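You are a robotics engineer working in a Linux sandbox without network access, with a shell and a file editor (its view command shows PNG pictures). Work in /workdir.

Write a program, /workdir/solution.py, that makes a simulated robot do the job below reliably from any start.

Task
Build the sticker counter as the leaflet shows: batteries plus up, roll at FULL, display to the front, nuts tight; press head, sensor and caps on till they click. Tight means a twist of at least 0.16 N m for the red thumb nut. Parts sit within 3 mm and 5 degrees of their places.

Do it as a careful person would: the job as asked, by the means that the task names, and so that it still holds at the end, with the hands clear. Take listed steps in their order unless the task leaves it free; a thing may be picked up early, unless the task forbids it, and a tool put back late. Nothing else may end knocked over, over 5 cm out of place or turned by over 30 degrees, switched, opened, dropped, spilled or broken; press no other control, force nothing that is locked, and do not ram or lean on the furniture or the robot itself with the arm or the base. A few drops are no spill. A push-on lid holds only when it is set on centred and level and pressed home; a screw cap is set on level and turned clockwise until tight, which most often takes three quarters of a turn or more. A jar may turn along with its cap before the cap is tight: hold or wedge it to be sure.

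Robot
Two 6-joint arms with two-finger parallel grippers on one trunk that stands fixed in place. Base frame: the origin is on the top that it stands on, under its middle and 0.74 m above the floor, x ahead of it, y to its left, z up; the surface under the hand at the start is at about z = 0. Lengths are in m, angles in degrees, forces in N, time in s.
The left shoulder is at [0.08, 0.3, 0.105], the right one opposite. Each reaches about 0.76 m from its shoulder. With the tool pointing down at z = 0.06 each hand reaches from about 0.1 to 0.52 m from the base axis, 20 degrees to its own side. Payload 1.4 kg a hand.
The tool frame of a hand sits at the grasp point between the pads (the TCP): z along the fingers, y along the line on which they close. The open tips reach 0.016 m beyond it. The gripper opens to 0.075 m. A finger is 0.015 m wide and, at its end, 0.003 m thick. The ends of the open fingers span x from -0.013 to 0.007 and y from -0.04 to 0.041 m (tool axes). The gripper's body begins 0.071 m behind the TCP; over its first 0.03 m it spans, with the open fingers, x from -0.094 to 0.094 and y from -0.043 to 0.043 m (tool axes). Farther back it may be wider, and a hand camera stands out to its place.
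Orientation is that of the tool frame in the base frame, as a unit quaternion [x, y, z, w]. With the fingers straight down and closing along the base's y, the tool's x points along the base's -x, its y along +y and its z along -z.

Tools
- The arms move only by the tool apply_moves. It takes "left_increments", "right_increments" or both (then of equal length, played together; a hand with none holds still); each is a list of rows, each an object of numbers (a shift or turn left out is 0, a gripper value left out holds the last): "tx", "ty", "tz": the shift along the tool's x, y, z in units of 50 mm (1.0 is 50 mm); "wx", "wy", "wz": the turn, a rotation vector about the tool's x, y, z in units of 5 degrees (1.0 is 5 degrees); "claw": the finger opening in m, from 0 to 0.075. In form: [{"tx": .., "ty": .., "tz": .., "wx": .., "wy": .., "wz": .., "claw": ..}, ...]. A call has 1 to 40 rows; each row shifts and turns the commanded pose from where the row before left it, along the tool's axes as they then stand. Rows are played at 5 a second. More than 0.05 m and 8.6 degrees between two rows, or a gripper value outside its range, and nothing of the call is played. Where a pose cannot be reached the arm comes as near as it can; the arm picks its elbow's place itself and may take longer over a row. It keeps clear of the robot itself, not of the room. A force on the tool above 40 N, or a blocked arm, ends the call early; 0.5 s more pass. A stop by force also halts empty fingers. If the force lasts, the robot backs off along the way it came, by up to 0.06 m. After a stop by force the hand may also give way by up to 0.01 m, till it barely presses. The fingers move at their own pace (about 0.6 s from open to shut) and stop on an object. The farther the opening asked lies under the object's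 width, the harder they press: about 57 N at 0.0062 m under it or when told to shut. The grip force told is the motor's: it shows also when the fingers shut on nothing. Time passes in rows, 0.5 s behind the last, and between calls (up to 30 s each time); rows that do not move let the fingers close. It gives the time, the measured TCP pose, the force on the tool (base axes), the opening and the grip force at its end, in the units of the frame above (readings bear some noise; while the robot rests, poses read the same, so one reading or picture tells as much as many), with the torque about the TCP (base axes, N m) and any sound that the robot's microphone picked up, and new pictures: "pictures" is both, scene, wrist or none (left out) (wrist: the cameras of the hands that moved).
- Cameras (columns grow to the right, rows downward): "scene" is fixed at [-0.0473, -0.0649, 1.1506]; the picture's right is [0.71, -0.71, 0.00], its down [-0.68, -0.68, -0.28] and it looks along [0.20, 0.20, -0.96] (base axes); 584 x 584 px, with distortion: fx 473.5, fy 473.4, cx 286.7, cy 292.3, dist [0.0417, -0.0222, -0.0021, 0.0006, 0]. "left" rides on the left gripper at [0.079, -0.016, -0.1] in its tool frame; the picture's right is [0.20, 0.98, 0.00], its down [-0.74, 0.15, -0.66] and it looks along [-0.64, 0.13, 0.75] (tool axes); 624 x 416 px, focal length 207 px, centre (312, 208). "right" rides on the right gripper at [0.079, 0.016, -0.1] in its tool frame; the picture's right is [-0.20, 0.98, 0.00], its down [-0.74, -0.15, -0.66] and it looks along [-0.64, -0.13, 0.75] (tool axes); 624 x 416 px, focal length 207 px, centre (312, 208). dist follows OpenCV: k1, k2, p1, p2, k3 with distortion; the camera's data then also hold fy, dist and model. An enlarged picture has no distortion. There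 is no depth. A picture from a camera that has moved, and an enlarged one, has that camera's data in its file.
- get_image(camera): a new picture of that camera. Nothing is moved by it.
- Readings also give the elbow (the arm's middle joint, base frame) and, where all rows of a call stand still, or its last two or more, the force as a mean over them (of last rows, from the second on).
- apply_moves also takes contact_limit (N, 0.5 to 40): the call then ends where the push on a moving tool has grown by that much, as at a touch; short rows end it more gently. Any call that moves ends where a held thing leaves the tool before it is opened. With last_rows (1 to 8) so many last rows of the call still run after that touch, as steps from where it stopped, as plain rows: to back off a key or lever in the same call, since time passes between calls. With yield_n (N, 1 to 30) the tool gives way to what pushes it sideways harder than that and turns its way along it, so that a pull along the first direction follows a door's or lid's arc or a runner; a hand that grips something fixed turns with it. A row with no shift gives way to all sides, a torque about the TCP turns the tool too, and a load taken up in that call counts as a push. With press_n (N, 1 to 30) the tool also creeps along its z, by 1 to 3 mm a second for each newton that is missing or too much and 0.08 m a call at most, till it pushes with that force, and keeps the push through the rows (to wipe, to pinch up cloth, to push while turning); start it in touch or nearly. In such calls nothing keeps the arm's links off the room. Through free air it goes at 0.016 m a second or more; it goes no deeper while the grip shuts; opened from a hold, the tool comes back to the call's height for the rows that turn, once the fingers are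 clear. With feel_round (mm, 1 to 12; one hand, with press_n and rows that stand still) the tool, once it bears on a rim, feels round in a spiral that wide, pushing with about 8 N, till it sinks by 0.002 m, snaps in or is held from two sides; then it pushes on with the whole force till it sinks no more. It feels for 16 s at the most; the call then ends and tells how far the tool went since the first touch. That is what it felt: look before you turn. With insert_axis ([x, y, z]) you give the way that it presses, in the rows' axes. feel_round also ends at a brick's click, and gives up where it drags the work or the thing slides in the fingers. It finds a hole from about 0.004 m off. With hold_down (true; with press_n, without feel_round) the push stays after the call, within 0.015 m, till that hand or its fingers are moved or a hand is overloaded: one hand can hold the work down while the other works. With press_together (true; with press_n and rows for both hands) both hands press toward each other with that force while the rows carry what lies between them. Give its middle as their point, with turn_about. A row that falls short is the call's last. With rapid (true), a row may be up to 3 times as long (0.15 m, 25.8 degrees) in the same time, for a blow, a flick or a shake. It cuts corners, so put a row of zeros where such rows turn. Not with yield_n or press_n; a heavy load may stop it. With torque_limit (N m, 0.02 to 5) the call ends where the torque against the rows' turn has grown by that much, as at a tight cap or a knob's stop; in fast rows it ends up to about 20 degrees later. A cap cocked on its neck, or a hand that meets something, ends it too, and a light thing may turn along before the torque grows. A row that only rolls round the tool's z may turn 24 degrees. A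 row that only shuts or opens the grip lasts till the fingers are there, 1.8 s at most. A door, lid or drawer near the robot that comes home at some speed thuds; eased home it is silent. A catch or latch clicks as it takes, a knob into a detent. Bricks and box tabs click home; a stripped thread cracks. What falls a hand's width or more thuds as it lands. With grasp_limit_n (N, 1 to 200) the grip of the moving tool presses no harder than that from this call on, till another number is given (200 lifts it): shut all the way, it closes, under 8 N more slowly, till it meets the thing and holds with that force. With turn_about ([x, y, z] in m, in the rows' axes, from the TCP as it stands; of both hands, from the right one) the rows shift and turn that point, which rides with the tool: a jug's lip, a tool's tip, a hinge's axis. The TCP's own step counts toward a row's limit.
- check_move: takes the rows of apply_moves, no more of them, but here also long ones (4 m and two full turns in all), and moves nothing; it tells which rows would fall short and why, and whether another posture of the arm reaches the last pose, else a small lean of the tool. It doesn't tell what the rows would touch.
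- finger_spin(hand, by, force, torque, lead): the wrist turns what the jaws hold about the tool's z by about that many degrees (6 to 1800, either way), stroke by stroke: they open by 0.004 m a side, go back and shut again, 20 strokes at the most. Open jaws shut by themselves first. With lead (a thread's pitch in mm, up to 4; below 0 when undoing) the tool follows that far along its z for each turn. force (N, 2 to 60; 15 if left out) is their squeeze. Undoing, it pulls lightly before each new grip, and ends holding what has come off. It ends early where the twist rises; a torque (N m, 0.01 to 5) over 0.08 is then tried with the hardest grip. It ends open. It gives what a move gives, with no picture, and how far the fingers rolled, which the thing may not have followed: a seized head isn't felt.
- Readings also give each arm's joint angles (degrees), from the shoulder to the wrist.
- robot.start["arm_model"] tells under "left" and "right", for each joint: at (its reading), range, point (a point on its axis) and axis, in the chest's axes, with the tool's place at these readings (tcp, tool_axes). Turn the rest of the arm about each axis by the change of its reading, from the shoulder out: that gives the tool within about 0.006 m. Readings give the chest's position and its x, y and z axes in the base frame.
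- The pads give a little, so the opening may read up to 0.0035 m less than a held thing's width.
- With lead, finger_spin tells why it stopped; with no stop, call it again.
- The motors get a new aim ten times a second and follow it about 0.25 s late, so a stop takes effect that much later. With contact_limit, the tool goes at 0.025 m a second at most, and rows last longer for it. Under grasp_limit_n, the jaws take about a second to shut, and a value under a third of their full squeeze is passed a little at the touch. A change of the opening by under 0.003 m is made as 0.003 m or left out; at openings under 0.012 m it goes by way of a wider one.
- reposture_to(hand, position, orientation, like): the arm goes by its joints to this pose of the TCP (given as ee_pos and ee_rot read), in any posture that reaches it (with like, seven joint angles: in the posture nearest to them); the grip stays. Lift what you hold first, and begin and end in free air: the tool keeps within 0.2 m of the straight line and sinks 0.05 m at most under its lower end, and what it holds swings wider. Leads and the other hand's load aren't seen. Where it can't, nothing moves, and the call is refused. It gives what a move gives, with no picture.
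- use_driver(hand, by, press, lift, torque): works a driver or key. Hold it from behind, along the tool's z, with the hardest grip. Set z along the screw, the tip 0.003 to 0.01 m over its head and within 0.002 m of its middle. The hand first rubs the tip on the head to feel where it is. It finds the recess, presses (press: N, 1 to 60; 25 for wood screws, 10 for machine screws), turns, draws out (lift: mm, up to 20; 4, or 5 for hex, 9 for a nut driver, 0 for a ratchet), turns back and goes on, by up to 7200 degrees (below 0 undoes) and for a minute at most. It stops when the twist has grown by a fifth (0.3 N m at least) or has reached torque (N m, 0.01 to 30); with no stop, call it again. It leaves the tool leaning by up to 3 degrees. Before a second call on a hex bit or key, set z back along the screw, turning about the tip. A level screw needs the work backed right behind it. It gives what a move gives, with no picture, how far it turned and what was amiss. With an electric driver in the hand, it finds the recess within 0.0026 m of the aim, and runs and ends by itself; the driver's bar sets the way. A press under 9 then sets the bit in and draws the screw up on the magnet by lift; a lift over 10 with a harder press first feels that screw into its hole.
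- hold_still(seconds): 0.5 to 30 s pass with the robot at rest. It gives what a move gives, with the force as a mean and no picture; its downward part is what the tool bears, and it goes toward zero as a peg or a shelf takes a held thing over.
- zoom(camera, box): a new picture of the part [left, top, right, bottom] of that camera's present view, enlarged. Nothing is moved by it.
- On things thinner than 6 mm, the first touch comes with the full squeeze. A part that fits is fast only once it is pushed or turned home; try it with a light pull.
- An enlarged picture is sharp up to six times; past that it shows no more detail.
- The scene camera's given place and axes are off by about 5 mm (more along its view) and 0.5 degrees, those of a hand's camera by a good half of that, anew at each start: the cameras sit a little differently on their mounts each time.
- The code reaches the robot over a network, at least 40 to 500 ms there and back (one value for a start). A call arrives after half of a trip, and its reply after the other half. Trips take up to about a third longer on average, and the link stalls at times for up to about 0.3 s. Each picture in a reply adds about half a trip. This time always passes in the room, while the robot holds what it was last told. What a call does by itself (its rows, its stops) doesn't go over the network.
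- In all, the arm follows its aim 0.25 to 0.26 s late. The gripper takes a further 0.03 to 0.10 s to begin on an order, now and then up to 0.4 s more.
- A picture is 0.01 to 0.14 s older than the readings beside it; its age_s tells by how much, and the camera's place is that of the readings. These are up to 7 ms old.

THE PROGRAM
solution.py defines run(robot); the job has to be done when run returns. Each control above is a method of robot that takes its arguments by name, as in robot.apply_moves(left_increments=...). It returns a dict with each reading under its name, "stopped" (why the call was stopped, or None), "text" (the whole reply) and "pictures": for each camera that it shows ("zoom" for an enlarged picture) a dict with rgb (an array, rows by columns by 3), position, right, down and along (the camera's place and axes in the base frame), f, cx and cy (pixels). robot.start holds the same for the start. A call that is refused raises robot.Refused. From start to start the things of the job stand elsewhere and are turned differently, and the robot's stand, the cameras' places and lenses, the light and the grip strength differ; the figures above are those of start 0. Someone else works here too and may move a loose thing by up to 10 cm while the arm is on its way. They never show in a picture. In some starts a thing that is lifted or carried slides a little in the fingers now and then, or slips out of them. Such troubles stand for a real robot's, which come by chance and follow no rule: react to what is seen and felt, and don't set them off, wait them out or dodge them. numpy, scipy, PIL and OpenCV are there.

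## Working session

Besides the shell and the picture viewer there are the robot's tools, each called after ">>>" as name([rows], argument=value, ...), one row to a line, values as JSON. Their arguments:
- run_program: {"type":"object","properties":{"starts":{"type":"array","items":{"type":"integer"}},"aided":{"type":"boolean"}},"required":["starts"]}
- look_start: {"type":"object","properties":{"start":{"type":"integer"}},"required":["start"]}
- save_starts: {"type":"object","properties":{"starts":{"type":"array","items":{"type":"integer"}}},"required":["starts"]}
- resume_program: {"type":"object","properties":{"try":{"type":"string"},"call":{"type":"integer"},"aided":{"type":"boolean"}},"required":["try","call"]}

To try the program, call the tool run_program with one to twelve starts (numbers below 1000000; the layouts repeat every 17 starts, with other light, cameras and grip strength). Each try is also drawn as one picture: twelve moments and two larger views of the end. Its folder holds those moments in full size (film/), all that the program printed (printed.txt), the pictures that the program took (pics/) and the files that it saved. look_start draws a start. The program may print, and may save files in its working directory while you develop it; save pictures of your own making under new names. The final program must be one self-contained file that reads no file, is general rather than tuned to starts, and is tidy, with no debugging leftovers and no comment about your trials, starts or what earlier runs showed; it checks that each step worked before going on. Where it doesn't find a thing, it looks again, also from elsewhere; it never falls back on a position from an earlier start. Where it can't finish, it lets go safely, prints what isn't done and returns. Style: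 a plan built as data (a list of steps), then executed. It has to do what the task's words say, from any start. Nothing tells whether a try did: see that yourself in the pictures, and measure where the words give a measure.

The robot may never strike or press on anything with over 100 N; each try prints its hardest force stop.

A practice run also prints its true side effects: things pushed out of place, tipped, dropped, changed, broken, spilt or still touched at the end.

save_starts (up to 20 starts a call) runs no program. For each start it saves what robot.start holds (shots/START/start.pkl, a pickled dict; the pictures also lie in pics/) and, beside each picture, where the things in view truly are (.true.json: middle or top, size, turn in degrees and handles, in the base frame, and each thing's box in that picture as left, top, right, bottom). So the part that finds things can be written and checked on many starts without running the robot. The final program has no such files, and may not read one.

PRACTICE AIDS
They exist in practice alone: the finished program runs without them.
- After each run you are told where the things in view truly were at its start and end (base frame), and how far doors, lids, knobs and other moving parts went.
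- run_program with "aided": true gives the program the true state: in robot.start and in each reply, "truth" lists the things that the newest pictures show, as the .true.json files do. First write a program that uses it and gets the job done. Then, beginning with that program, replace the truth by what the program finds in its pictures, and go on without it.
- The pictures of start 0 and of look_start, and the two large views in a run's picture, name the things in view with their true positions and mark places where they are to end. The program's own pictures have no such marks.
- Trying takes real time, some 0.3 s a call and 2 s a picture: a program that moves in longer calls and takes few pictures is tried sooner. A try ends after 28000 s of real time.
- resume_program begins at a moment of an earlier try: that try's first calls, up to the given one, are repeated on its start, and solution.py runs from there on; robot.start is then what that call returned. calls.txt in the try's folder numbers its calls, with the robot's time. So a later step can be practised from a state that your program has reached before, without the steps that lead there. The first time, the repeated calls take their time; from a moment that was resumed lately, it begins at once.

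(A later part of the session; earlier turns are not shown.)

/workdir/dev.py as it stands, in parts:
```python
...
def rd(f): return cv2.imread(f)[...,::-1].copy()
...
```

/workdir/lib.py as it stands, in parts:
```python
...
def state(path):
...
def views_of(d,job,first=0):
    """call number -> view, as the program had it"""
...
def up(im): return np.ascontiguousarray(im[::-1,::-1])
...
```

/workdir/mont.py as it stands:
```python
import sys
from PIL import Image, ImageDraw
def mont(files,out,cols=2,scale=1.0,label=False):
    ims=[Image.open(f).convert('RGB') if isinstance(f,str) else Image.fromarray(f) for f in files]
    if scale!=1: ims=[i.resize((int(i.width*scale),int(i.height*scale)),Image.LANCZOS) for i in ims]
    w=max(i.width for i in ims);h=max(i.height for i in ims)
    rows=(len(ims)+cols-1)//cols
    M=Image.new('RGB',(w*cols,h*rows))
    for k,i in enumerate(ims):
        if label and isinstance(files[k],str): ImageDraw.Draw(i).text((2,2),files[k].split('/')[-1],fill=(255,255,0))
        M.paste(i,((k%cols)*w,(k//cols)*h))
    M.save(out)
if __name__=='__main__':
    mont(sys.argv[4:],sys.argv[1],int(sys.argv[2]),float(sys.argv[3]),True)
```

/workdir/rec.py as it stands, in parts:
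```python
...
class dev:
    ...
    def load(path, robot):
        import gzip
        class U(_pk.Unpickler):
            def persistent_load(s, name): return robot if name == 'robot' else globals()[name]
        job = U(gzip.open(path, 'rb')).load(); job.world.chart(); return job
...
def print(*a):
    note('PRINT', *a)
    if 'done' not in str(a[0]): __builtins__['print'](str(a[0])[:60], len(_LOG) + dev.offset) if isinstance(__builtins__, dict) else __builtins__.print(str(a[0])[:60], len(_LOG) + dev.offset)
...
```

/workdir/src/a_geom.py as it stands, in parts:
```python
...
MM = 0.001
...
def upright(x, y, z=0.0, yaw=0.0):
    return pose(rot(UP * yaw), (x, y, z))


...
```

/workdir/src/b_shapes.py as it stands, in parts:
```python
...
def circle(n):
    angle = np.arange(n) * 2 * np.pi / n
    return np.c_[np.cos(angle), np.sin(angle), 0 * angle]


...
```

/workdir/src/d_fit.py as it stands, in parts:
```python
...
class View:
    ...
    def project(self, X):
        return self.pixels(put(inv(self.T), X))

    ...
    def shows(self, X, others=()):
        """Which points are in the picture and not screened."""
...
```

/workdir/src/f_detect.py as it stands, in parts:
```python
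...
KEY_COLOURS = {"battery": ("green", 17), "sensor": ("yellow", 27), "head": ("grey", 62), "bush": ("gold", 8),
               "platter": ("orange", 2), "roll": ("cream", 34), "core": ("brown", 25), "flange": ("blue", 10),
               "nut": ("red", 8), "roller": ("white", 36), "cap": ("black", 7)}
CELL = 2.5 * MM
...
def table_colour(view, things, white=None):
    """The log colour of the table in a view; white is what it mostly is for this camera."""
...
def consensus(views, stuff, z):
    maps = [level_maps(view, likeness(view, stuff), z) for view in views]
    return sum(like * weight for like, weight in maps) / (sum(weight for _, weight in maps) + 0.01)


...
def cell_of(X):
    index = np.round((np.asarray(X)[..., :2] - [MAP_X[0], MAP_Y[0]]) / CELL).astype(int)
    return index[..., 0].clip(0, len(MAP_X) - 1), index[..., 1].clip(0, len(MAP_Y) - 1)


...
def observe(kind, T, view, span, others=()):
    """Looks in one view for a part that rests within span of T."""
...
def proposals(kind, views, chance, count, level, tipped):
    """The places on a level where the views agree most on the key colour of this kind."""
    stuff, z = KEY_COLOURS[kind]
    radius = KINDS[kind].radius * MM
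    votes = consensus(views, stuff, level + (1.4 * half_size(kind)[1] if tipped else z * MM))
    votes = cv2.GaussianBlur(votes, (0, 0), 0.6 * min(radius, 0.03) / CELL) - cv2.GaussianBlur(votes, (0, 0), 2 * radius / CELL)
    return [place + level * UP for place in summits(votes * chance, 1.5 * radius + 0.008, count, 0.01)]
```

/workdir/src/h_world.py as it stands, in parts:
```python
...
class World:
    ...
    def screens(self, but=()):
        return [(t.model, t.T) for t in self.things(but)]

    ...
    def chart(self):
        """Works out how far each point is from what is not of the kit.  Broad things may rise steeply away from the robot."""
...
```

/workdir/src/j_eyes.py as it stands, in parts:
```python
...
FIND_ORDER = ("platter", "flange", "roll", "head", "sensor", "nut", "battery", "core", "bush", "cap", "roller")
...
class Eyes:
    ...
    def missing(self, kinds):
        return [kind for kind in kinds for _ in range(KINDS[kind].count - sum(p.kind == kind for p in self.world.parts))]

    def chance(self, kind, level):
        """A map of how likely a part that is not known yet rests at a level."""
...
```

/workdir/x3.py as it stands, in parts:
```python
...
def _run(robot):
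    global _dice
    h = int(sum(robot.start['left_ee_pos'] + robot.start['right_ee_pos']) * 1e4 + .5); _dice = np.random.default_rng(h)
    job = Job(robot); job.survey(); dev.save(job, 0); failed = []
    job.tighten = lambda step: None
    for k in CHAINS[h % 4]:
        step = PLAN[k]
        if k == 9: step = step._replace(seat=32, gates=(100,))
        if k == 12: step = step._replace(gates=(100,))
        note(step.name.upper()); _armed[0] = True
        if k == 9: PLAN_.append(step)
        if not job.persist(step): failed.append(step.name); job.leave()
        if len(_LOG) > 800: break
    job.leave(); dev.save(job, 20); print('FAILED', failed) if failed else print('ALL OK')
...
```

```bash
cd /workdir; cat src/f_detect.py src/d_fit.py
```

```text
# ---------------------------------------------------------------- finding things by colour

# Ranges of log red/green, log blue/green and log green, each less that of the table.
COLOURS = {
    "table": ((-0.025, 0.03), (-0.04, 0.02), (-0.5, 0.3)),
    "orange": ((0.4, 0.8), (-1.1, -0.3), (-1.0, -0.1)),
    "brown": ((0.13, 0.27), (-0.38, -0.14), (-1.2, -0.1)),
    "red": ((0.5, 1.2), (-0.15, 0.1), (-1.5, -0.5)),
    "gold": ((0.05, 0.4), (-1.3, -0.35), (-1.1, 0.5)),
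    "yellow": ((0.05, 0.22), (-2.2, -0.45), (-1.1, 0.3)),
    "green": ((-0.9, -0.2), (-0.45, -0.12), (-1.3, -0.3)),
    "blue": ((-0.7, -0.25), (0.3, 0.8), (-1.3, -0.2)),
    "clear": ((-0.13, -0.06), (0.07, 0.14), (-0.45, 0.05)),
    "cream": ((-0.03, 0.02), (-0.16, -0.075), (-0.15, 0.4)),
    "print": ((-0.9, -0.12), (-0.3, 0.2), (-0.9, -0.1)),
    "white": ((-0.15, -0.015), (0.045, 0.2), (0.12, 0.7)),
    "shade": ((-0.06, 0.02), (-0.05, 0.09), (-0.6, 0.3)),
    "grey": ((-0.08, -0.02), (0.085, 0.16), (-0.45, 0.25)),
    "side": ((-0.07, 0.02), (-0.03, 0.15), (-0.85, 0.0)),
    "display": ((-0.14, -0.03), (-0.35, -0.08), (-1.0, 0.0)),
    "black": ((-0.1, 0.06), (-0.05, 0.2), (-2.5, -0.8)),
    "hole": ((-3, 3), (-3, 3), (-4, -0.85)),
    "bore": ((-0.15, 0.1), (-0.1, 0.15), (-4, -0.1)),
}
SHARES = {"print": 0.3, "hole": 0.7, "bore": 0.6, "white": 0.85, "gold": 0.85, "display": 0.55}
KEY_COLOURS = {"battery": ("green", 17), "sensor": ("yellow", 27), "head": ("grey", 62), "bush": ("gold", 8),
               "platter": ("orange", 2), "roll": ("cream", 34), "core": ("brown", 25), "flange": ("blue", 10),
               "nut": ("red", 8), "roller": ("white", 36), "cap": ("black", 7)}
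CELL = 2.5 * MM
MAP_X, MAP_Y = np.arange(-0.06, 0.8, CELL), np.arange(-0.9, 0.9, CELL)
MAP = grid(MAP_X, MAP_Y, [0.0]).reshape(len(MAP_X), len(MAP_Y), 3)


def table_colour(view, things, white=None):
    """The log colour of the table in a view; white is what it mostly is for this camera."""
    uv = grid(np.arange(8.0, view.size[0], 12), np.arange(8.0, view.size[1], 12))
    X, log = view.on_level(uv, 0), np.log(view.sample(uv[None])[0] + 4)
    ok = (norm(X - view.T[:3, 3]) < 0.45) & view.shows(X, things)
    if white is None:
        return np.median(log[ok], 0)
    ok &= (np.ptp(log - white, axis=1) < 0.06) & (abs(log - white)[:, 1] < 0.6)
    return white + (np.percentile((log - white)[ok, 1], 55) if ok.sum() > 30 else 0)


def in_range(log, stuff, softness=1.0):
    """How much (0 to 1) log colours look like the stuff."""
    tones = np.stack([log[..., 0] - log[..., 1], log[..., 2] - log[..., 1], log[..., 1]], -1)
    low, high = np.array(COLOURS[stuff], np.float32).T
    nearest = tones.clip(low, high)
    excess = (tones - nearest) / (softness * (0.2 * abs(nearest) + np.float32([0.012, 0.012, 0.05])).clip(None, 0.15))
    return np.exp(-(excess**2).sum(-1))


def likeness(view, stuff, uv=None):
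    """How much each pixel (or those at uv) looks like the stuff, in the light that the table shows near it."""
    if "log" not in view.memo:
        log = np.log(cv2.GaussianBlur(np.float32(view.rgb), (0, 0), 0.6) + 4) - np.float32(view.white)
        coarse, light = cv2.resize(log, None, fx=0.125, fy=0.125, interpolation=cv2.INTER_AREA), 0
        for softness in (1.5, 1.0):
            table = in_range(coarse - light, "table", softness)[..., None]
            sums = cv2.GaussianBlur(np.dstack([coarse * table, table]), (0, 0), 0.018 * view.f)
            light = sums[..., :3] / (sums[..., 3:] + 0.05)
        view.memo["log"] = np.int16(4000 * (log - cv2.resize(light, tuple(view.size))))
    return in_range((np.float32(view.memo["log"]) if uv is None else view.sample(uv, view.memo["log"])) / 4000, stuff)


def slopes(view, uv=None):
    """The gradients of the three log colours in each pixel, or at uv."""
    if "slopes" not in view.memo:
        blur = max(1, view.f / 400)
        log = cv2.GaussianBlur(np.log(np.float32(view.rgb) + 20), (0, 0), blur) * blur / 8
        both = np.stack([cv2.Sobel(log, -1, 1, 0), cv2.Sobel(log, -1, 0, 1)], -1).reshape(*log.shape[:2], 6)
        view.memo["slopes"] = np.uint8((128.5 + 400 * both).clip(0, 255))
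    return ((np.float32(view.memo["slopes"]) if uv is None else view.sample(uv, view.memo["slopes"])) - 128) / 400


def hand_free(view):
    """A picture that is 1 where no screen is in the way."""
    if "free" not in view.memo:
        uv = grid(np.arange(0.0, view.size[0], 4), np.arange(0.0, view.size[1], 4)) + 1.5
        free = view.shows(put(view.T, np.c_[(uv - view.middle) / view.f, np.ones(len(uv))] * 0.3))
        view.memo["free"] = cv2.erode(np.float32(free.reshape(-1, (view.size[1] + 3) // 4).T), np.ones((3, 3)))
    return cv2.resize(view.memo["free"], tuple(view.size), interpolation=cv2.INTER_NEAREST)


def ground(view, seeds):
    """A picture that is 1 on the table: smooth, of its colour, and of one piece with that at the points seeds."""
    table, edge = likeness(view, "table"), (slopes(view) ** 2).sum(2) > 3 * 0.018**2
    n, labels = cv2.connectedComponents(cv2.erode(np.uint8((table > 0.4) & ~edge), None), connectivity=4)
    uv = view.project(seeds[view.shows(seeds)]).astype(int)
    keep = (np.bincount(labels[uv[:, 1], uv[:, 0]], minlength=n) > 20) & (np.arange(n) > 0)
    return cv2.dilate(np.uint8(keep[labels]), np.ones((7, 7))) * table


def level_maps(view, image, z):
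    """A picture laid on the level z of the map, and the weight of its view there."""
    C = inv(view.T)[:3] @ [[0, CELL, MAP_X[0]], [CELL, 0, MAP_Y[0]], [0, 0, z], [0, 0, 1]]
    H = np.array([[view.f, 0, view.middle[0]], [0, view.f, view.middle[1]], [0, 0, 1]]) @ C
    like, free = (cv2.warpPerspective(image, H, (len(MAP_Y), len(MAP_X)), flags=cv2.WARP_INVERSE_MAP | cv2.INTER_LINEAR)
                  for image in (image, hand_free(view)))
    ahead = C[2, 0] * np.arange(len(MAP_Y)) + C[2, 1] * np.arange(len(MAP_X))[:, None] + C[2, 2] > 0.02
    steep = 1 + ((MAP_X[:, None] - view.T[0, 3]) ** 2 + (MAP_Y - view.T[1, 3]) ** 2) / 0.25**2
    return like, (free * ahead / steep**2).astype(np.float32)


def consensus(views, stuff, z):
    maps = [level_maps(view, likeness(view, stuff), z) for view in views]
    return sum(like * weight for like, weight in maps) / (sum(weight for _, weight in maps) + 0.01)


def disc(radius):
    n = 2 * int(radius / CELL) + 1
    return cv2.getStructuringElement(cv2.MORPH_ELLIPSE, (n, n))


def grown(mask, radius):
    return cv2.dilate(np.uint8(mask), disc(radius)) > 0


def opened(mask, radius):
    """What of a map a disc fits into."""
    return cv2.morphologyEx(np.uint8(mask), cv2.MORPH_OPEN, disc(radius)) > 0


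def cell_of(X):
    index = np.round((np.asarray(X)[..., :2] - [MAP_X[0], MAP_Y[0]]) / CELL).astype(int)
    return index[..., 0].clip(0, len(MAP_X) - 1), index[..., 1].clip(0, len(MAP_Y) - 1)


def fixtures(bare):
    """A map of what is broad and long: walls, the leaflet, racks and the like."""
    _, labels, boxes, _ = cv2.connectedComponentsWithStats(np.uint8(opened(~bare, 0.016)))
    return (labels > 0) & (boxes[:, 2:4].max(1) * CELL > 0.15)[labels]


Match = namedtuple("Match", "score edges shown")


def match(kind, T, shifts, view, others=()):
    """How well (0 to 1) a view shows a part at T moved by each shift: in all, and by its edges alone; and how much of it shows."""
    model, eye = KINDS[kind].model, put(inv(T), view.T[:3, 3])
    patches = [patch for piece in model for patch in piece.skin(eye, max(1.8, KINDS[kind].radius / 6) * MM)]
    stuffs, X = np.concatenate([[stuff] * len(X) for stuff, X in patches]), np.concatenate([X for _, X in patches])
    facing = ~hidden(model, eye, X)
    shown = facing & view.shows(put(T, X), others)
    line = outline(model, T, view, 4, others)
    rim = view.on_level(line.uv + line.normal * max(2.5, 3 * MM * view.f / norm(eye)), put(T, line.X)[:, 2:])
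    rim = rim[~hidden(model, eye, put(inv(T), rim)) & view.shows(rim, others)]
    scores = [np.ones(len(shifts)) * shown.any()]
    for stuff in np.unique(stuffs[shown]):
        uv = view.project(put(T, X[shown & (stuffs == stuff)]) + shifts[:, None])
        if uv.shape[1] > 2:
            scores.append(np.minimum(likeness(view, stuff, uv).mean(1) / SHARES.get(stuff, 0.95), 1))
    if len(rim) > 2:
        scores.append(np.minimum((1 - likeness(view, KEY_COLOURS[kind][0], view.project(rim + shifts[:, None])).mean(1)) / 0.95, 1))
    edges = np.ones(len(shifts))
    if len(line.X) > 2:
        slope = slopes(view, view.project(put(T, line.X) + shifts[:, None])).reshape(len(shifts), -1, 3, 2)
        edges = 0.25 + 0.75 * np.tanh(norm((slope * line.normal[:, None]).sum(-1)) / 0.06).mean(1)
    return Match((np.prod(scores, 0) * edges) ** 0.5, edges, shown.sum() / max(facing.sum(), 1))


Seen = namedtuple("Seen", "score weight fit view")


def square(span, step):
    ticks = np.linspace(-span, span, 2 * int(span / step) + 1)
    return grid(ticks, ticks, [0.0])


def unspun(kind):
    """Information that keeps a fit from spinning a round part."""
    return spread([99, 99, 99 if kind in BOXES else 0.01], 99)


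def observe(kind, T, view, span, others=()):
    """Looks in one view for a part that rests within span of T."""
    shifts, close = square(span, max(1.2 * MM, span / 12)), view.enlarged
    found = match(kind, T, shifts, view, others)
    starts = [shifts[(merit - 0.02 * norm(shifts) / span).argmax()] for merit in found[:1 + close]]
    starts, middle = np.unique(starts, axis=0), middle_of(kind, T)
    if close:
        starts = [by + depth * unit(view.T[:3, 3] - middle) for depth in (0, 6 * MM, -4 * MM) for by in starts]
    turns = np.array([0, -8, 8, -16, 16] if close and (kind in BOXES or abs(T[2, 2]) < 0.5) else [0]) * DEG
    A = adjoint(pose(T[:3, :3]) @ pose(None, -UP * half_size(kind)[2]))
    prior = A.T @ spread([0.5, 0.5, 6], [3, 3, 3 if close else 1.5]) @ A + unspun(kind)
    fit = Fit(T, prior, -1, 0)
    for turn in turns:
        if fit.support < 0.6:
            fit = max([fit] + [fit_edges(KINDS[kind].model, pose(rot(UP * turn), middle + by) @ shifted(T, -middle), [view], prior,
                                         (4, 2, 1) if close else (1, 1), others, 3) for by in starts], key=lambda fit: fit.support)
    colour = max(found.score.max(), match(kind, fit.T, np.zeros((1, 3)), view, others).score[0])
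    pixels = view.f * MM / norm(T[:3, 3] - view.T[:3, 3])
    return Seen(colour * min(1, fit.support / 0.65), found.shown * min(pixels, 3) ** 2, fit, view)


def best_pose(kind, tries, views, span, others=()):
    """Of the poses tries and their shifts, the one at which the colours of a part fit the views best."""
    shifts, best = square(span, max(2.5 * MM, span / 8)), (-1, None)
    for T in tries:
        score = sum(found.score * found.shown for found in (match(kind, T, shifts, view, others) for view in views))
        best = max(best, (score.max(), shifted(T, shifts[score.argmax()])), key=lambda b: b[0])
    return best[1]


Guess = namedtuple("Guess", "score support T")


def appraise(kind, place, views, others=(), span=0.008, tipped=False):
    """How well (0 to 1) the best views show a part that rests near a place, in all and by its edges, and its pose."""
    middle = place + UP * min(half_size(kind)[2 * (not tipped):])
    views = sorted((v for v in views if v.shows(middle[None], others)[0]), key=lambda v: norm(middle - v.T[:3, 3]) / v.f)[:5]
    tries = list(rests(kind, place, tipped, 15 if tipped else 10))
    if not views:
        return Guess(0.0, 0.0, tries[0])
    T = tries[0]
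    if len(tries) > 1:
        T, span = best_pose(kind, tries, views[:3], max(span, 0.016), others), 0.008
    seen = [observe(kind, T, view, max(span, 0.3 * KINDS[kind].radius * MM), others) for view in views]
    weights = np.array([s.weight * s.score for s in seen]) + 1e-9
    middle = weights**2 @ [middle_of(kind, s.fit.T) for s in seen] / (weights**2).sum()
    fit = seen[weights.argmax()].fit
    return Guess(weights.sum() / (sum(s.weight for s in seen) + 0.03), fit.support, settled(kind, fit.T, np.r_[middle[:2], place[2]]))


def summits(votes, radius, count, least):
    """The places on the map with the most votes, at least a radius apart."""
    for _ in range(count):
        i, j = np.unravel_index(votes.argmax(), votes.shape)
        if votes[i, j] < least:
            return
        yield np.array([MAP_X[i], MAP_Y[j], 0])
        cv2.circle(votes, (int(j), int(i)), int(radius / CELL), 0, -1)


def proposals(kind, views, chance, count, level, tipped):
    """The places on a level where the views agree most on the key colour of this kind."""
    stuff, z = KEY_COLOURS[kind]
    radius = KINDS[kind].radius * MM
    votes = consensus(views, stuff, level + (1.4 * half_size(kind)[1] if tipped else z * MM))
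    votes = cv2.GaussianBlur(votes, (0, 0), 0.6 * min(radius, 0.03) / CELL) - cv2.GaussianBlur(votes, (0, 0), 2 * radius / CELL)
    return [place + level * UP for place in summits(votes * chance, 1.5 * radius + 0.008, count, 0.01)]

# ---------------------------------------------------------------- fitting models to pictures

class View:
    """A picture with its camera pose T and the things (model, pose) that screen it."""

    def __init__(self, picture):
        self.rgb = np.ascontiguousarray(picture["rgb"], np.uint8)
        u, _, vt = np.linalg.svd(np.array([picture["right"], picture["down"], picture["along"]]).T)
        self.T = pose(u @ vt, picture["position"])
        self.f, self.middle = picture["f"], np.array([picture["cx"], picture["cy"]]) - 0.5
        self.size = np.array(self.rgb.shape[1::-1])
        self.screens, self.enlarged = [], False
        self.memo = {}

    def pixels(self, X):
        """Pixels of points in the camera's frame."""
        return self.middle + self.f * X[..., :2] / np.maximum(X[..., 2:], 1e-3)

    def project(self, X):
        return self.pixels(put(inv(self.T), X))

    def inside(self, uv, border=0):
        return ((uv >= border) & (uv <= self.size - 1 - border)).all(-1)

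    def on_level(self, uv, z):
        """Where the rays through pixels meet the level z (far off, if they rise)."""
        rays = np.concatenate([(uv - self.middle) / self.f, np.ones_like(uv[..., :1])], -1) @ self.T[:3, :3].T
        return self.T[:3, 3] + rays * ((z - self.T[2, 3]) / np.minimum(rays[..., 2:], -1e-3))

    def sample(self, uv, image=None):
        uv = uv.astype(np.float32)
        return cv2.remap(self.rgb if image is None else image, uv[..., 0], uv[..., 1],
                         cv2.INTER_LINEAR, borderMode=cv2.BORDER_REPLICATE).astype(np.float32)

    def shows(self, X, others=()):
        """Which points are in the picture and not screened."""
        Xc = put(inv(self.T), X)
        ok = (Xc[:, 2] > 0.02) & self.inside(self.pixels(Xc), 4)
        for model, T in [(m, self.T @ C) for m, C in self.screens] + list(others):
            M = inv(T)
            ok[ok] = ~hidden(model, put(M, self.T[:3, 3]), put(M, X[ok]))
        return ok


Outline = namedtuple("Outline", "X uv normal piece")
Fit = namedtuple("Fit", "T info support count")


def outline(model, T, view, spacing=6, others=()):
    """The visible edge points of a model: in its frame, in the picture, and their outward normals."""
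    C = inv(view.T) @ T
    eye = inv(C)[:3, 3]
    rows = [(*edge, np.full(len(edge[0]), k)) for k, piece in enumerate(model)
            for edge in piece.edges(eye, spacing * max(norm(piece.centre - eye), 0.05) / view.f)]
    X, D, N, K = (np.concatenate(column) for column in zip(*rows))
    ok = view.shows(put(T, X), others) & ~hidden(model, eye, X)
    X, D, N, K = X[ok], D[ok], N[ok], K[ok]
    uv = view.pixels(put(C, X))
    normal = unit(view.pixels(put(C, X + 1e-4 * D)) - uv)[:, ::-1] * [-1, 1]
    normal *= np.sign(((view.pixels(put(C, X + 1e-4 * N)) - uv) * normal).sum(1) + 1e-12)[:, None]
    return Outline(X, uv, normal, K)


def edge_candidates(view, model, line, reach):
    """Offsets (px) of the colour steps across each edge point, and their weights."""
    steps = np.arange(-reach - 3, reach + 4.0)
    across = line.uv[:, None] + steps[None, :, None] * line.normal[:, None]
    sideways = (line.normal[:, ::-1] * [-1, 1])[:, None]
    P = sum(view.sample(across + k * sideways) for k in (-1.5, 0, 1.5)) / 3
    slope = norm((P[:, 3:-1] - P[:, 1:-3]) * 0.5 + (P[:, 4:] - P[:, :-4]) * 0.25)
    a, b, c = slope[:, :-2], slope[:, 1:-1], slope[:, 2:]
    offset = steps[3:-3] + np.clip(0.5 * (a - c) / np.minimum(a - 2 * b + c, -1e-6), -0.5, 0.5)
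    weight = np.clip((b / (P[:, 3:-3].mean(2) + 30) - 0.05) / 0.25, 0, 1) * (b >= a) * (b > c)
    inner, outer = P[:, :-6].mean(2), P[:, 6:].mean(2)
    dark = np.array([model[k].dark for k in line.piece])
    weight[dark] *= 3 * ((outer > 1.3 * inner) & (inner < 130))[dark]
    return offset, weight


def fit_edges(model, T, views, prior, reaches=(12, 6, 3, 2), others=(), spacing=6):
    """Refines the pose T of a model; prior is the information on its twist about T."""
    T0, fit = T, Fit(T, 0 * prior, 0.0, 0)
    for reach in reaches:
        seen = []
        for view in views:
            line = outline(model, T, view, spacing, others)
            if len(line.X) > 3:
                width = int(reach * max(1, (view.f / 210) ** 0.7)) + 1
                seen.append((view, line, width, *edge_candidates(view, model, line, width)))
        for k in range(5 if seen else 0):
            info, pull, found = np.zeros((6, 6)), -prior @ untwist(inv(T0) @ T), []
            for view, line, width, offset, weight in seen:
                C = inv(view.T) @ T
                Xc = put(C, line.X)
                sigma = max(0.5 * width * 0.75**k, 0.6)
                miss = offset - ((view.pixels(Xc) - line.uv) * line.normal).sum(1)[:, None]
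                share = weight * np.exp(-0.5 * (miss / sigma) ** 2)
                total = share.sum(1)
                rate = np.c_[line.normal, -(line.normal * Xc[:, :2]).sum(1) / Xc[:, 2]] @ C[:3, :3] * view.f / Xc[:, 2:]
                J = np.c_[np.cross(line.X, rate), rate]
                found.append(total / (total + 0.15))
                W = found[-1] / (2.5 * sigma) ** 2
                info += J.T @ (J * W[:, None])
                pull += J.T @ (W * (share * miss).sum(1) / (total + 1e-9))
            T = T @ twist(np.linalg.solve(info + prior, pull))
            found = np.concatenate(found)
            fit = Fit(T, info, found.mean(), len(found))
    return fit


def best_outline(model, tries, view, blur=3):
    """Of the poses tries, the one at which the outline of a dark model fits best."""
    line = outline(model, tries[len(tries) // 2], view)
    if len(line.X) < 4:
        return tries[len(tries) // 2]
    light = cv2.GaussianBlur(np.log(np.float32(view.rgb).mean(2) + 20), (0, 0), blur)
    slope = np.dstack([cv2.Sobel(light, cv2.CV_32F, 1, 0), cv2.Sobel(light, cv2.CV_32F, 0, 1)]) * blur / 8
    uv = view.pixels(put_each(inv(view.T) @ np.array(tries), line.X))
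    return tries[int(np.clip((view.sample(uv, slope) * line.normal).sum(2), -0.25, 0.25).mean(1).argmax())]


def spread(turn, shift):
    """Information matrix of a twist from its standard deviations (degrees, mm)."""
    return np.diag(np.r_[np.broadcast_to(turn, 3) * DEG, np.broadcast_to(shift, 3) * MM] ** -2.0)
```

```bash
cd /workdir; sed -i 's/^    job.tighten = lambda step: None$//' x3.py; echo 'Job.tighten = lambda self, step: None' >> x3.py; cat n.sh; for s in 4 8 10; do echo == $s; grep -E "inspect|look at|PRINT|mount|base|state" runs/021_start$s/notes.txt | cut -c1-150 | head -40; done
```

```text
#!/bin/bash
# n.sh RUN FROM_PATTERN: notes, without the routine lines
sed -n "/${2:-state}/,\$p" runs/$1/notes.txt | grep -v "found\|route\|display\|^ \|^Trace\|^$" | sed "s/{'contact_limit': \(.\)}/cl\1/; s/np.float64//g; s/  */ /g; s/\[ /[/g" | grep -v "force on the tool changed\|settled\|state " | sed "s,.insert_axis.: [^]]*],,; s,\[[0-9. ]\{30\,\}\]$,," | cut -c1-${W:-210}
== 4
[3]    mount left 0.94 [-2.2  0.7  3.5]
[6]    mount right 0.89 [-1.2  2.2 -0.7]
[40]    base [335.8   9.9] -93.3 lllllrrrr [ 3.  1.  1.  3.  2. 27.  2.  9.  3.]
[40]    look at [ 468.7 -106.6   31. ] right
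[43]    inspect head [ 468.7 -106.6   31. ] 0.45 -> 0.34 sup 0.39 [-24.5   0.3   0. ] [0. 0. 1.]
[43]    look at [392.6 390.2  17. ] left
[47]    inspect core [392.6 390.2  17. ] 0.59 -> 0.80 sup 0.78 [1.4 3.3 0. ] [ 0. -0.  1.]
[47]    look at [ 227.5 -470.    20. ] None
[47]    look at [425.  -42.5  20. ] left
[50]    look at [ 445.  -427.5   20. ] right
[54]    look at [ 120. -380.   20.] right
[57]    look at [505.   22.5  20. ] left
[61]    look at [420.  -92.5  20. ] right
[65]    look at [420. 425.  20.] left
[69]    look at [ 335.  -212.5   20. ] right
[73]    look at [440.  597.5  20. ] None
[73]    look at [ 490.  -142.5   20. ] left
[77]    look at [ 471.5 -107.5   31. ] right
[81]    inspect head [ 471.5 -107.5   31. ] 0.38 -> 0.42 sup 0.43 [-11.6 -14.3   0. ] [0. 0. 1.]
[81]    look at [ 471.5 -107.3   31. ] right
[84]    inspect head [ 471.5 -107.3   31. ] 0.39 -> 0.28 sup 0.32 [-5.9  3.6  0. ] [-0. -0.  1.]
[84] state 0 cpu 312 mem 403
[93] PRINT roller 1: DROPPED
    with gzip.open('state%02d.pkl' % (name or k), 'wb', 1) as f: _P(f).dump(job)
[93] PRINT CRASH ^^^^^
== 8
[3]    mount left 0.88 [-1.2  1.3  3.2]
[6]    mount right 0.73 [ 2.3 -2.9  4.6]
[8]    mount right 0.80 [ 2.2 -2.8  4.5]
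[10]    mount right 0.80 [ 2.3 -2.9  4.5]
[12]    mount right 0.95 [ 2.3 -2.9  4.6]
[46]    base [ 353.4 -248.7] -88.8 llrrrrrrrr [1. 1. 2. 1. 3. 1. 3. 3. 9. 5.]
[46]    look at [  90.  -637.6   18. ] None
[46]    inspect roller [  90.  -637.6   18. ] 0.46 -> 0.00 sup 0.00 [0. 0. 0.] [0. 0. 1.]
[46]    look at [257.5 362.5  20. ] left
[50]    look at [262.5 412.5  20. ] left
[53]    look at [  90.  -647.5   20. ] None
[53]    look at [255.  307.5  20. ] left
[56]    look at [445.  397.5  20. ] left
[59]    look at [447.5 330.   20. ] left
[62]    look at [442.5 447.5  20. ] left
[65]    look at [ 255.  -182.5   20. ] right
[69]    look at [ 517.5 -292.5   20. ] right
[72]    look at [290. 455.  20.] left
[76] state 0 cpu 121 mem 313
[85] PRINT bush 1: DROPPED
    with gzip.open('state%02d.pkl' % (name or k), 'wb', 1) as f: _P(f).dump(job)
[85] PRINT CRASH ^^^^^
== 10
[3]    mount left 0.94 [ 1.8 -3.2  2.9]
[6]    mount right 0.78 [-1.3 -1.6 -1.5]
[8]    mount right 0.78 [-1.4 -1.5 -1.8]
[10]    mount right 0.91 [-1.3 -1.6 -1.5]
[44]    base [ 335.4 -179.6] -90.1 llrrrrrrrr [3. 3. 1. 1. 5. 2. 1. 1. 5. 3.]
[44]    look at [476.1 -37.9   6.5] right
[47]    inspect nut [476.1 -37.9   6.5] 0.59 -> 0.76 sup 0.64 [ 0.9 -1.5  0. ] [ 0. -0.  1.]
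[47]    look at [  50. -490.   20.] right
[50]    look at [110. -40.  20.] right
[53]    look at [ 455.3 -165.    25. ] right
[56]    inspect battery [ 455.3 -165.    25. ] 0.35 -> 0.00 sup 0.00 [0. 0. 0.] [0. 0. 1.]
[56]    look at [445.  447.5  20. ] left
[60]    look at [442.5 502.5  20. ] left
[63]    look at [547.4 553.2  25. ] left
[66]    inspect battery [547.4 553.2  25. ] 0.35 -> 0.27 sup 0.39 [-0.6 12.3  0. ] [-0. -0.  1.]
[66]    look at [442.5 555.   20. ] left
[69]    look at [257.5 417.5  20. ] left
[72]    look at [260.  467.5  20. ] left
[75]    look at [252.5 517.5  20. ] left
[78] state 0 cpu 125 mem 336
[87] PRINT bush 1: DROPPED
    with gzip.open('state%02d.pkl' % (name or k), 'wb', 1) as f: _P(f).dump(job)
[87] PRINT CRASH ^^^^^
```

```bash
cd /workdir; cat lib.py; cat st.py; python3 st.py 019 pz
```

```text
# loads the parts in src/ into one namespace for offline work
import glob as _g
from dev import *
class dev:
    show=staticmethod(lambda *a:0);setback=staticmethod(lambda *a:0)
def note(*a):
    if 'heard' not in str(a[0]): print(*[('%.3g' % x) if isinstance(x, float) else x for x in a])
for _f in sorted(_g.glob('/workdir/src/[a-y]_*.py')): exec(compile(open(_f).read(),_f,'exec'))
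from mont import mont
def draw(view,model,T,sc=1,col=(255,0,0),im=None,px=4,others=()):
    im=cv2.resize(view.rgb.astype(np.uint8),None,fx=sc,fy=sc,interpolation=cv2.INTER_CUBIC) if im is None else im
    for u in outline(model,T,view,px,others).uv: cv2.circle(im,tuple(np.round(((u+.5)*sc-.5)*16).astype(int)),10,col,-1,cv2.LINE_AA,4)
    return im
import gzip
def state(path):
    class U(pickle.Unpickler):
        def persistent_load(s,name): return None if name=='robot' else globals()[name]
    job=U(gzip.open(path,'rb')).load()
    for k,v in dict(upset=False,subject=None).items(): job.__dict__.setdefault(k,v)
    job.world.__dict__.setdefault('awkward',[])
    for k in ('broad','top'): job.world.__dict__.setdefault(k,None)
    job.world.__dict__.setdefault('empty',job.world.bare.copy())
    for a in job.arms: a.__dict__.setdefault('shut',False);a.__dict__.setdefault('way_in',a.read[:3,3])
    for p in job.world.parts: p.clicked=False;p.model=KINDS[p.kind].model
    return job
def views_of(d,job,first=0):
    """call number -> view, as the program had it"""
    st,log=load(d,False);A={a.side:a for a in job.arms};V={}
    for a in job.arms: a.take(st)
    for i,(n,kw,r) in enumerate(log):
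        if isinstance(r,str): continue
        if 'left_ee_pos' in r:
            for a in job.arms: a.take(r)
        if n in('zoom','get_image') and kw['camera'] in A and i+1>=first:
            a=A[kw['camera']];p=list(r['pictures'].values())[0];v=View(dict(p,rgb=rd(p['file'])));v.arm=a;v.read=a.read;v.T=a.kinematics.camera(v);v.screens=[(hand_screen(a.width),inv(a.kinematics.mount))];v.enlarged=n=='zoom';v.tool=v.T@inv(a.kinematics.mount);v.width=a.width
            V[i+1]=v
    return V,log
def up(im): return np.ascontiguousarray(im[::-1,::-1])
U6=np.repeat([DEG,MM],3)

def cases(pattern,tag):
    """recorded close-range measurements, with the world as it was"""
    for d in sorted(glob.glob('/workdir/runs/'+pattern)):
        job=state(d+'/state00.pkl');A={a.side:a for a in job.arms};w=job.world
        for c in pickle.load(open(d+'/close.pkl','rb')):
            if c['tag']!=tag: continue
            w.base.T=c['base'];w.parts=[]
            for kind,T,seat,grip in c['parts']: p=Thing(kind,T);p.seat=seat;p.grip=grip;w.parts.append(p)
            c['part']=w.parts[c['subject']] if c['subject'] is not None else None
            def make(x):
                a=A[x['side']];v=View(dict(x['pic'],rgb=rd('/workdir/'+x['pic']['file'])));v.arm=a;a.read=v.read=x['read'];a.width=x['width'];v.T=a.kinematics.camera(v)
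                v.screens=[(hand_screen(a.width),inv(a.kinematics.mount))];v.enlarged=v.f>230;v.white=table_colour(v,w.screens(),a.white);return v
            c['id']='%s:%d'%(d.split('start')[1],c['views'][-1]['call']);c['get']=lambda c=c:[make(x) for x in c['views']]
            yield c,job
import sys,glob,re,collections,numpy as np
np.set_printoptions(precision=2,suppress=True,linewidth=220)
S=collections.defaultdict(lambda:collections.defaultdict(list))
def nums(l): return [float(x) for x in re.findall(r'-?\d+\.?\d*(?:e[-+]?\d+)?',l.split('] ',1)[1])]
for f in sorted(glob.glob(f'runs/{sys.argv[1]}_*/notes.txt')):
    kind=None
    for l in open(f):
        m=re.match(r'\[\d+\] ([A-Z ]+?)( \d)?$',l.strip())
        if m: kind=m.group(1).split()[-1].lower();S[kind]['pecks'].append(0);continue
        if kind is None or '] ' not in l: continue
        w=l.split()
        if len(w)<3: continue
        if w[1]=='stopped' and w[2]=='at': S[kind]['pecks'][-1]+=1
        elif w[1]=='hover': S[kind]['hover'].append(nums(l)[0]);S[kind]['hsup'].append(nums(l)[1]);S[kind]['hz'].append(nums(l)[4])
        elif w[1]=='in': S[kind]['hand'].append(nums(l)[0])
        elif w[1]=='base' and w[2]=='sup': S[kind]['base'].append(nums(l)[0])
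        elif w[1]=='placed': x=nums(l);S[kind]['psup'].append(x[0]);S[kind]['pcol'].append(x[2]);S[kind]['pz'].append(x[5])
        elif w[1]=='gripped': S[kind]['w'].append(nums(l)[0])
keys=sys.argv[2].split(',') if len(sys.argv)>2 else None
for kind,d in S.items():
    print(kind,'pecks',''.join('%x'%min(p,15) for p in d['pecks']),' '.join(f"{k} {np.min(v):.2g}/{np.percentile(v,15):.2g}/{np.median(v):.2g}/{np.max(v):.3g}" for k,v in d.items() if k!='pecks' and v and (not keys or k in keys)))
battery pecks 11121221 pz 0.4/0.9/1.2/1.7
sensor pecks 1112 pz -0.9/-0.5/0.15/0.6
head pecks 2111 pz -0.5/-0.28/0.05/0.5
bush pecks 11111111 pz -0.8/-0.69/-0.3/0.2
platter pecks 11110111 pz -0.6/-0.6/0.2/1.2
roll pecks 1111 pz -3.7/-2.2/0.05/0.4
core pecks 1111 pz -1.9/-1.6/-1.3/-0.8
flange pecks 11110011 pz -1.8/-1.4/-0.75/-0.2
nut pecks 111111 pz 1.5/1.5/6.2/12.3
roller pecks 212112111 pz -0/0.24/0.6/2.1
cap pecks 211121111 pz -1.3/-0.5/0.1/1.1
ok pecks 000 
```

```bash
cd /workdir; cat dev.py | head -60; cat > sv.py <<'E'
import sys
from lib import *
for d in sorted(glob.glob('runs/%s_start*'%sys.argv[1]),key=lambda d:int(d.split('start')[1])):
    try: job=state(d+'/state00.pkl')
    except Exception as e: print(d,e);continue
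    print(d.split('/')[1],job.calls,'missing',job.missing(FIND_ORDER))
E
python3 sv.py 021
```

```text
import pickle,glob,os,json,numpy as np,cv2
np.set_printoptions(precision=2,suppress=True,linewidth=200)
def rd(f): return cv2.imread(f)[...,::-1].copy()
def load(d,pics=True):
    """start, calls of a recorded try, with the pictures put back"""
    start,log=pickle.load(open(d+'/rec.pkl','rb'))
    files=sorted(glob.glob(d+'/pics/*.png'),key=lambda f:int(os.path.basename(f).split('_')[0]))
    first=[f for f in files if os.path.basename(f).startswith('000')];files=[f for f in files if f not in first]
    for c,p in start.get('pictures',{}).items():
        if os.path.exists(f'{d}/pics/000_{c}.png'): p['file']=f'{d}/pics/000_{c}.png';p['rgb']=rd(p['file'])
    n=sum(len(r.get('pictures',{})) for _,_,r in log if isinstance(r,dict));files=files[len(files)-n:] if n else []
    for name,kw,r in log:
        if isinstance(r,dict):
            for c,p in r.get('pictures',{}).items():
                f=next(f for f in files if f.endswith(c+'.png'));files.remove(f);p['file']=f
                if pics: p['rgb']=rd(f)
    return start,log
class Replay:
    class Refused(Exception): pass
    class End(BaseException): pass
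    def __init__(s,d,stop=None): s.start,s.log=load(d,False);s.i=0;s.stop=stop or len(s.log)
    def __getattr__(s,name):
        def call(**kw):
            if s.i>=s.stop: raise s.End()
            n,k,r=s.log[s.i];s.i+=1
            if n!=name: raise s.End(f'call {s.i}: {n} recorded, {name} asked')
            if isinstance(r,str): raise s.Refused(r)
            r=dict(r);r['pictures']={c:dict(p,rgb=rd(p['file'])) for c,p in r.get('pictures',{}).items()}
            return r
        return call
def truth(s):
    a={}
    for c in ['scene','left','right']:
        for x in json.load(open(f'/workdir/shots/{s%17}/pics/000_{c}.true.json'))['things']: a[(x['name'],tuple(x['centre']))]=x
    return list(a.values())
021_start1 46 missing []
021_start2 53 missing []
021_start4 84 missing ['head']
021_start5 44 missing []
021_start6 46 missing []
021_start7 43 missing []
021_start8 76 missing ['roller']
021_start9 51 missing []
021_start10 78 missing ['battery']
021_start11 52 missing []
021_start12 50 missing []
021_start13 49 missing []
```

```bash
cd /workdir; cat > t.py <<'E'
from lib import *
for s,k in((4,'head'),(8,'roller'),(10,'battery')):
    d='runs/021_start%d'%s;job=state(d+'/state00.pkl');st,log=load(d,False)
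    T={}
    for r in [st]+[r for n,kw,r in log[:job.calls] if isinstance(r,dict)]:
        for x in r.get('truth',[]) or []:
            T[(x['name'],tuple(np.round(x.get('centre',x.get('top',[0])),3)))]=x
    print(s,[ (n,c) for n,c in T if k in n or (k=='head' and 'count' in n)])
    print('   known',[(p.T[:2,3]/MM).round() for p in job.world.parts if p.kind==k])
E
python3 t.py; ls runs/021_start4 runs/021_start4/film | head -40
```

```text
4 [('sticker counter base', (np.float64(0.337), np.float64(0.01), np.float64(0.05)))]
   known []
8 [('white guide roller', (np.float64(0.549), np.float64(-0.594), np.float64(0.018))), ('white guide roller', (np.float64(0.09), np.float64(-0.636), np.float64(0.018))), ('white guide roller', (np.float64(0.511), np.float64(-0.293), np.float64(0.018)))]
   known [array([ 550., -592.]), array([ 512., -294.])]
10 [('green battery', (np.float64(0.447), np.float64(-0.159), np.float64(0.025))), ('green battery', (np.float64(0.395), np.float64(-0.493), np.float64(0.025)))]
   known [array([ 448., -158.])]
runs/021_start4:
calls.txt
film
film.png
notes.txt
pics
printed.txt
rec.pkl
s0043_001.jpg
s0047_002.jpg
s0081_003.jpg
s0084_004.jpg
s0087_005.jpg
solution.py
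state00.pkl
state31.pkl

runs/021_start4/film:
00_0s.png
01_11s.png
02_22s.png
03_38s.png
04_48s.png
05_90s.png
06_148s.png
07_178s.png
08_247s.png
09_309s.png
10_370s.png
11_411s.png
```

```bash
cd /workdir; cat > t.py <<'E'
from lib import *
ims=[]
for s in (4,8,10):
    ims.append(cv2.resize(rd('runs/021_start%d/film/00_0s.png'%s),None,fx=1,fy=1))
print([i.shape for i in ims])
cv2.imwrite('v/a.png',np.hstack(ims)[...,::-1])
ims=[cv2.imread('runs/021_start4/'+f) for f in ('s0043_001.jpg','s0081_003.jpg','s0084_004.jpg')]
cv2.imwrite('v/b.png',np.hstack(ims))
E
python3 t.py
```

```text
[(400, 640, 3), (400, 640, 3), (400, 640, 3)]
```

View /workdir/v/a.png

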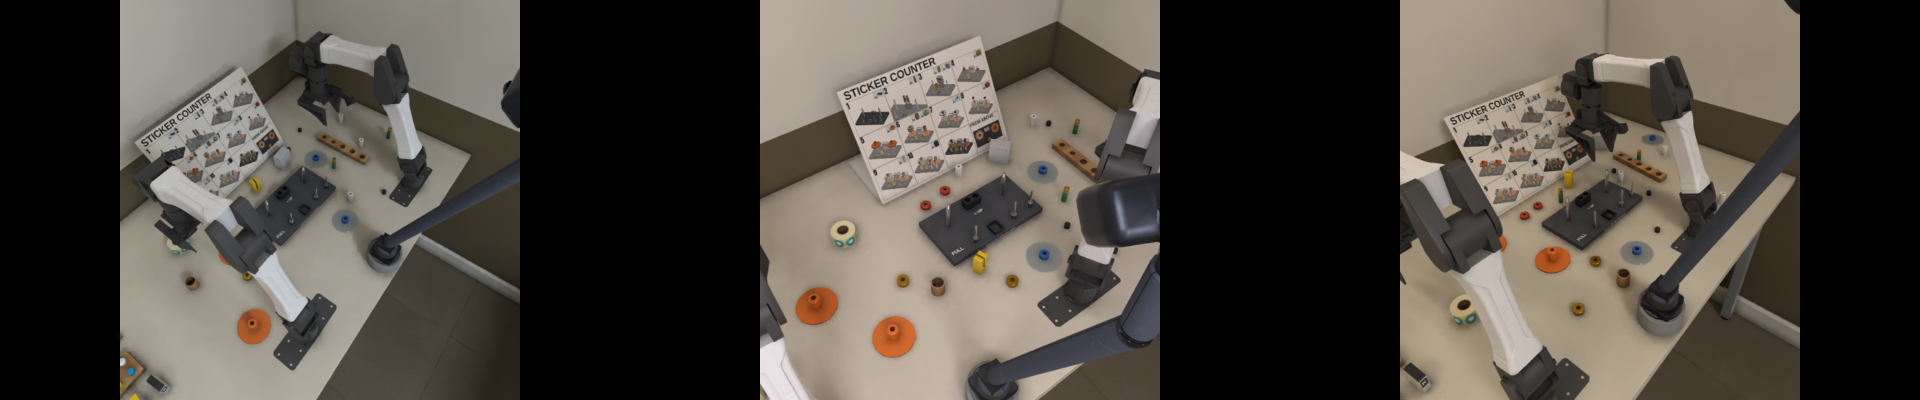

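View /workdir/v/b.png

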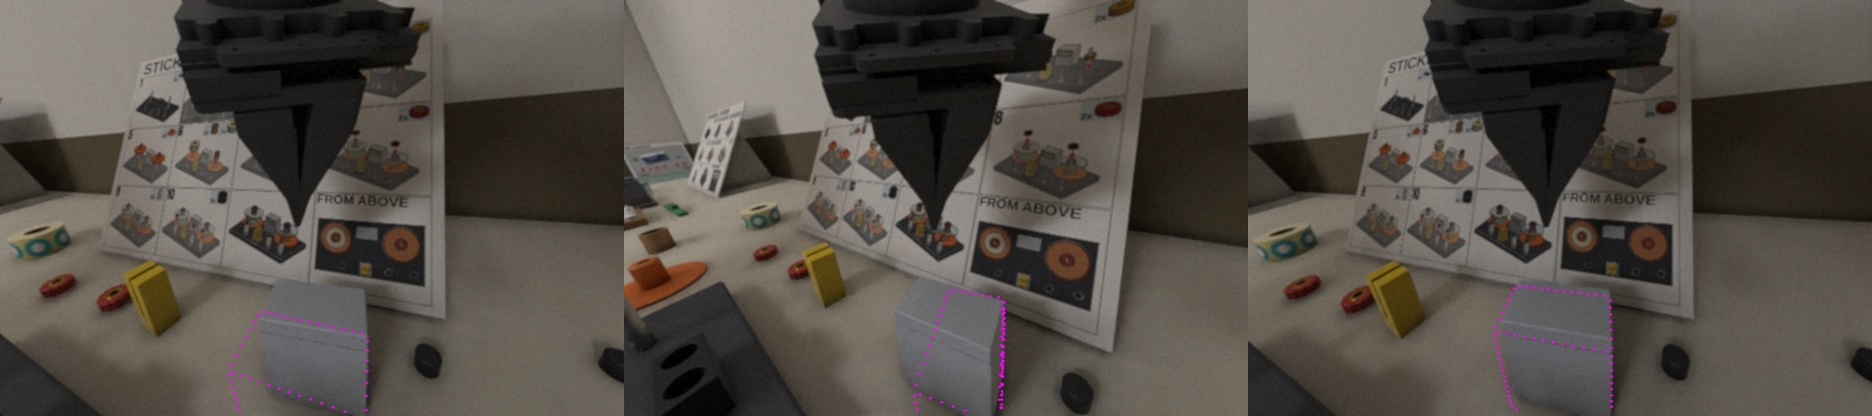

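```bash
cd /workdir; cat > t.py <<'E'
from lib import *
def true_things(st,log,n):
    T={}
    for r in [st]+[r for _,kw,r in log[:n] if isinstance(r,dict)]:
        for x in r.get('truth',[]) or []: T[(x['name'],tuple(np.round(x['centre'],2)))]=x
    return list(T.values())
d='runs/021_start4';job=state(d+'/state00.pkl');V,log=views_of(d,job);st,_=load(d,False)
tt=true_things(st,log,job.calls);print(sorted({x['name'] for x in tt}))
print([ {k:v for k,v in x.items() if k!='box'} for x in tt if 'grey' in x['name'] or 'display' in x['name']])
d='runs/021_start10';job=state(d+'/state00.pkl');V,log=views_of(d,job)
P=np.array([.395,-.493,.025]);ims=[]
for k,v in V.items():
    if k<=job.calls and v.shows(P[None])[0] and not v.enlarged:
        u=v.project(P).astype(int);im=cv2.getRectSubPix(v.rgb,(70,70),(float(u[0]),float(u[1])));im=up(cv2.resize(im,None,fx=3,fy=3));cv2.putText(im,'%d'%k,(3,15),0,.5,(255,255,0));ims.append(im)
        v.white=table_colour(v,job.world.screens(),v.arm.white)
        s=observe('battery',upright(*P[:2]),v,.008,job.world.screens());print(k,'%.2f w %.2f sup %.2f'%(s.score,s.weight,s.fit.support),(s.fit.T[:3,3]/MM).round())
cv2.imwrite('v/a.png',np.hstack(ims[:9])[...,::-1])
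job.world.chart();w=job.world
print('chance',job.chance('battery',0)[cell_of(P)],'broad',w.broad[cell_of(P)])
E
python3 t.py
```

```text
['black pin cap', 'brass thrust bush', 'clear top flange', 'empty card core', 'full sticker roll', 'green battery', 'orange reel platter', 'red thumb nut', 'sticker counter base', 'white guide roller']
[]
23 0.50 w 0.06 sup 0.59 [ 393. -492.   -1.]
25 0.54 w 0.09 sup 0.71 [ 395. -495.    1.]
30 0.55 w 0.27 sup 0.59 [ 393. -492.   -0.]
32 0.58 w 0.32 sup 0.65 [ 395. -495.   -0.]
34 0.65 w 0.29 sup 0.67 [ 394. -492.   -1.]
36 0.59 w 0.34 sup 0.61 [ 395. -494.   -0.]
40 0.74 w 0.27 sup 0.63 [ 394. -492.    0.]
71 0.37 w 0.03 sup 0.47 [ 396. -491.   -0.]
74 0.59 w 0.04 sup 0.64 [ 395. -487.   -2.]
77 0.59 w 0.03 sup 0.69 [ 390. -488.   -2.]
chance 0.3 broad True
```

View /workdir/v/a.png

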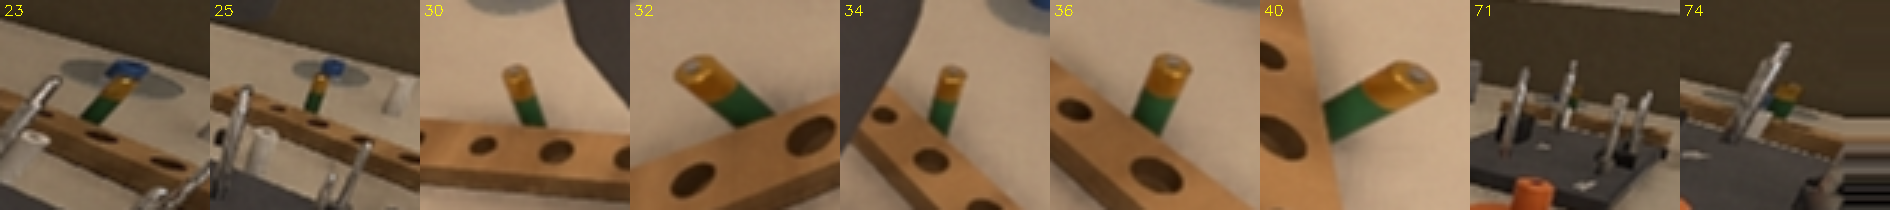

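```bash
cd /workdir; cat > t.py <<'E'
from lib import *
def sweep_views(d,job):
    V,log=views_of(d,job);vs=[v for k,v in V.items() if k<=46 and not v.enlarged and v.width<.01]
    for v in vs: v.white=table_colour(v,job.world.screens(),v.arm.white)
    return vs
d='runs/021_start10';job=state(d+'/state00.pkl');vs=sweep_views(d,job)[:16];w=job.world;w.chart();job.mistaken=[]
print(len(vs))
for z in (17,24,28):
    KEY_COLOURS['battery']=('green',z)
    votes=consensus(vs,'green',z*MM);r=.007
    votes=cv2.GaussianBlur(votes,(0,0),.6*r/CELL)-cv2.GaussianBlur(votes,(0,0),2*r/CELL)
    print(z,[(tuple((p[:2]/MM).round().astype(int).tolist()),round(float(votes[cell_of(p)]),3)) for p in proposals('battery',vs,job.chance('battery',0),12,0,False)],votes[cell_of([.395,-.493])])
d='runs/021_start8';job=state(d+'/state00.pkl');w=job.world;w.chart()
im=np.dstack([w.bare*200,w.broad*200,(w.top*600).clip(0,255)]).astype(np.uint8);i,j=cell_of([.09,-.636]);cv2.circle(im,(int(j),int(i)),4,(255,255,255),1)
vs=sweep_views(d,job);P=np.array([.09,-.636,.02]);ims=[]
for v in vs:
    if v.shows(P[None])[0]:
        u=v.project(P);ims.append(up(cv2.resize(cv2.getRectSubPix(v.rgb,(120,120),(float(u[0]),float(u[1]))),None,fx=3,fy=3))[...,::-1])
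im=up(cv2.resize(im,None,fx=1.5,fy=1.5));out=np.zeros((im.shape[0]+360,max(im.shape[1],360*len(ims)),3),np.uint8);out[:im.shape[0],:im.shape[1]]=im;out[im.shape[0]:,:360*len(ims)]=np.hstack(ims)
cv2.imwrite('v/a.png',out)
E
python3 t.py
```

```text
16
17 [((438, -160), 0.467), ((430, 495), 0.464), ((430, 465), 0.439), ((430, 392), 0.407), ((430, 445), 0.407), ((428, 410), 0.292), ((423, 545), 0.285), ((423, 525), 0.235), ((393, -505), 0.207), ((425, 427), 0.207), ((445, 402), 0.137), ((555, 615), 0.451)] 0.4938516
24 [((438, -160), 0.489), ((425, 487), 0.461), ((425, 467), 0.433), ((425, 447), 0.405), ((425, 390), 0.386), ((423, 407), 0.258), ((423, 430), 0.245), ((418, 535), 0.238), ((418, 515), 0.203), ((393, -490), 0.586), ((545, 600), 0.5), ((545, 547), 0.481)] 0.48076016
28 [((438, -160), 0.49), ((423, 482), 0.457), ((423, 455), 0.433), ((425, 437), 0.386), ((423, 387), 0.382), ((420, 405), 0.235), ((535, 550), 0.227), ((415, 530), 0.216), ((418, 500), 0.188), ((390, -485), 0.576), ((535, 570), 0.161), ((540, 595), 0.52)] 0.19877446
```

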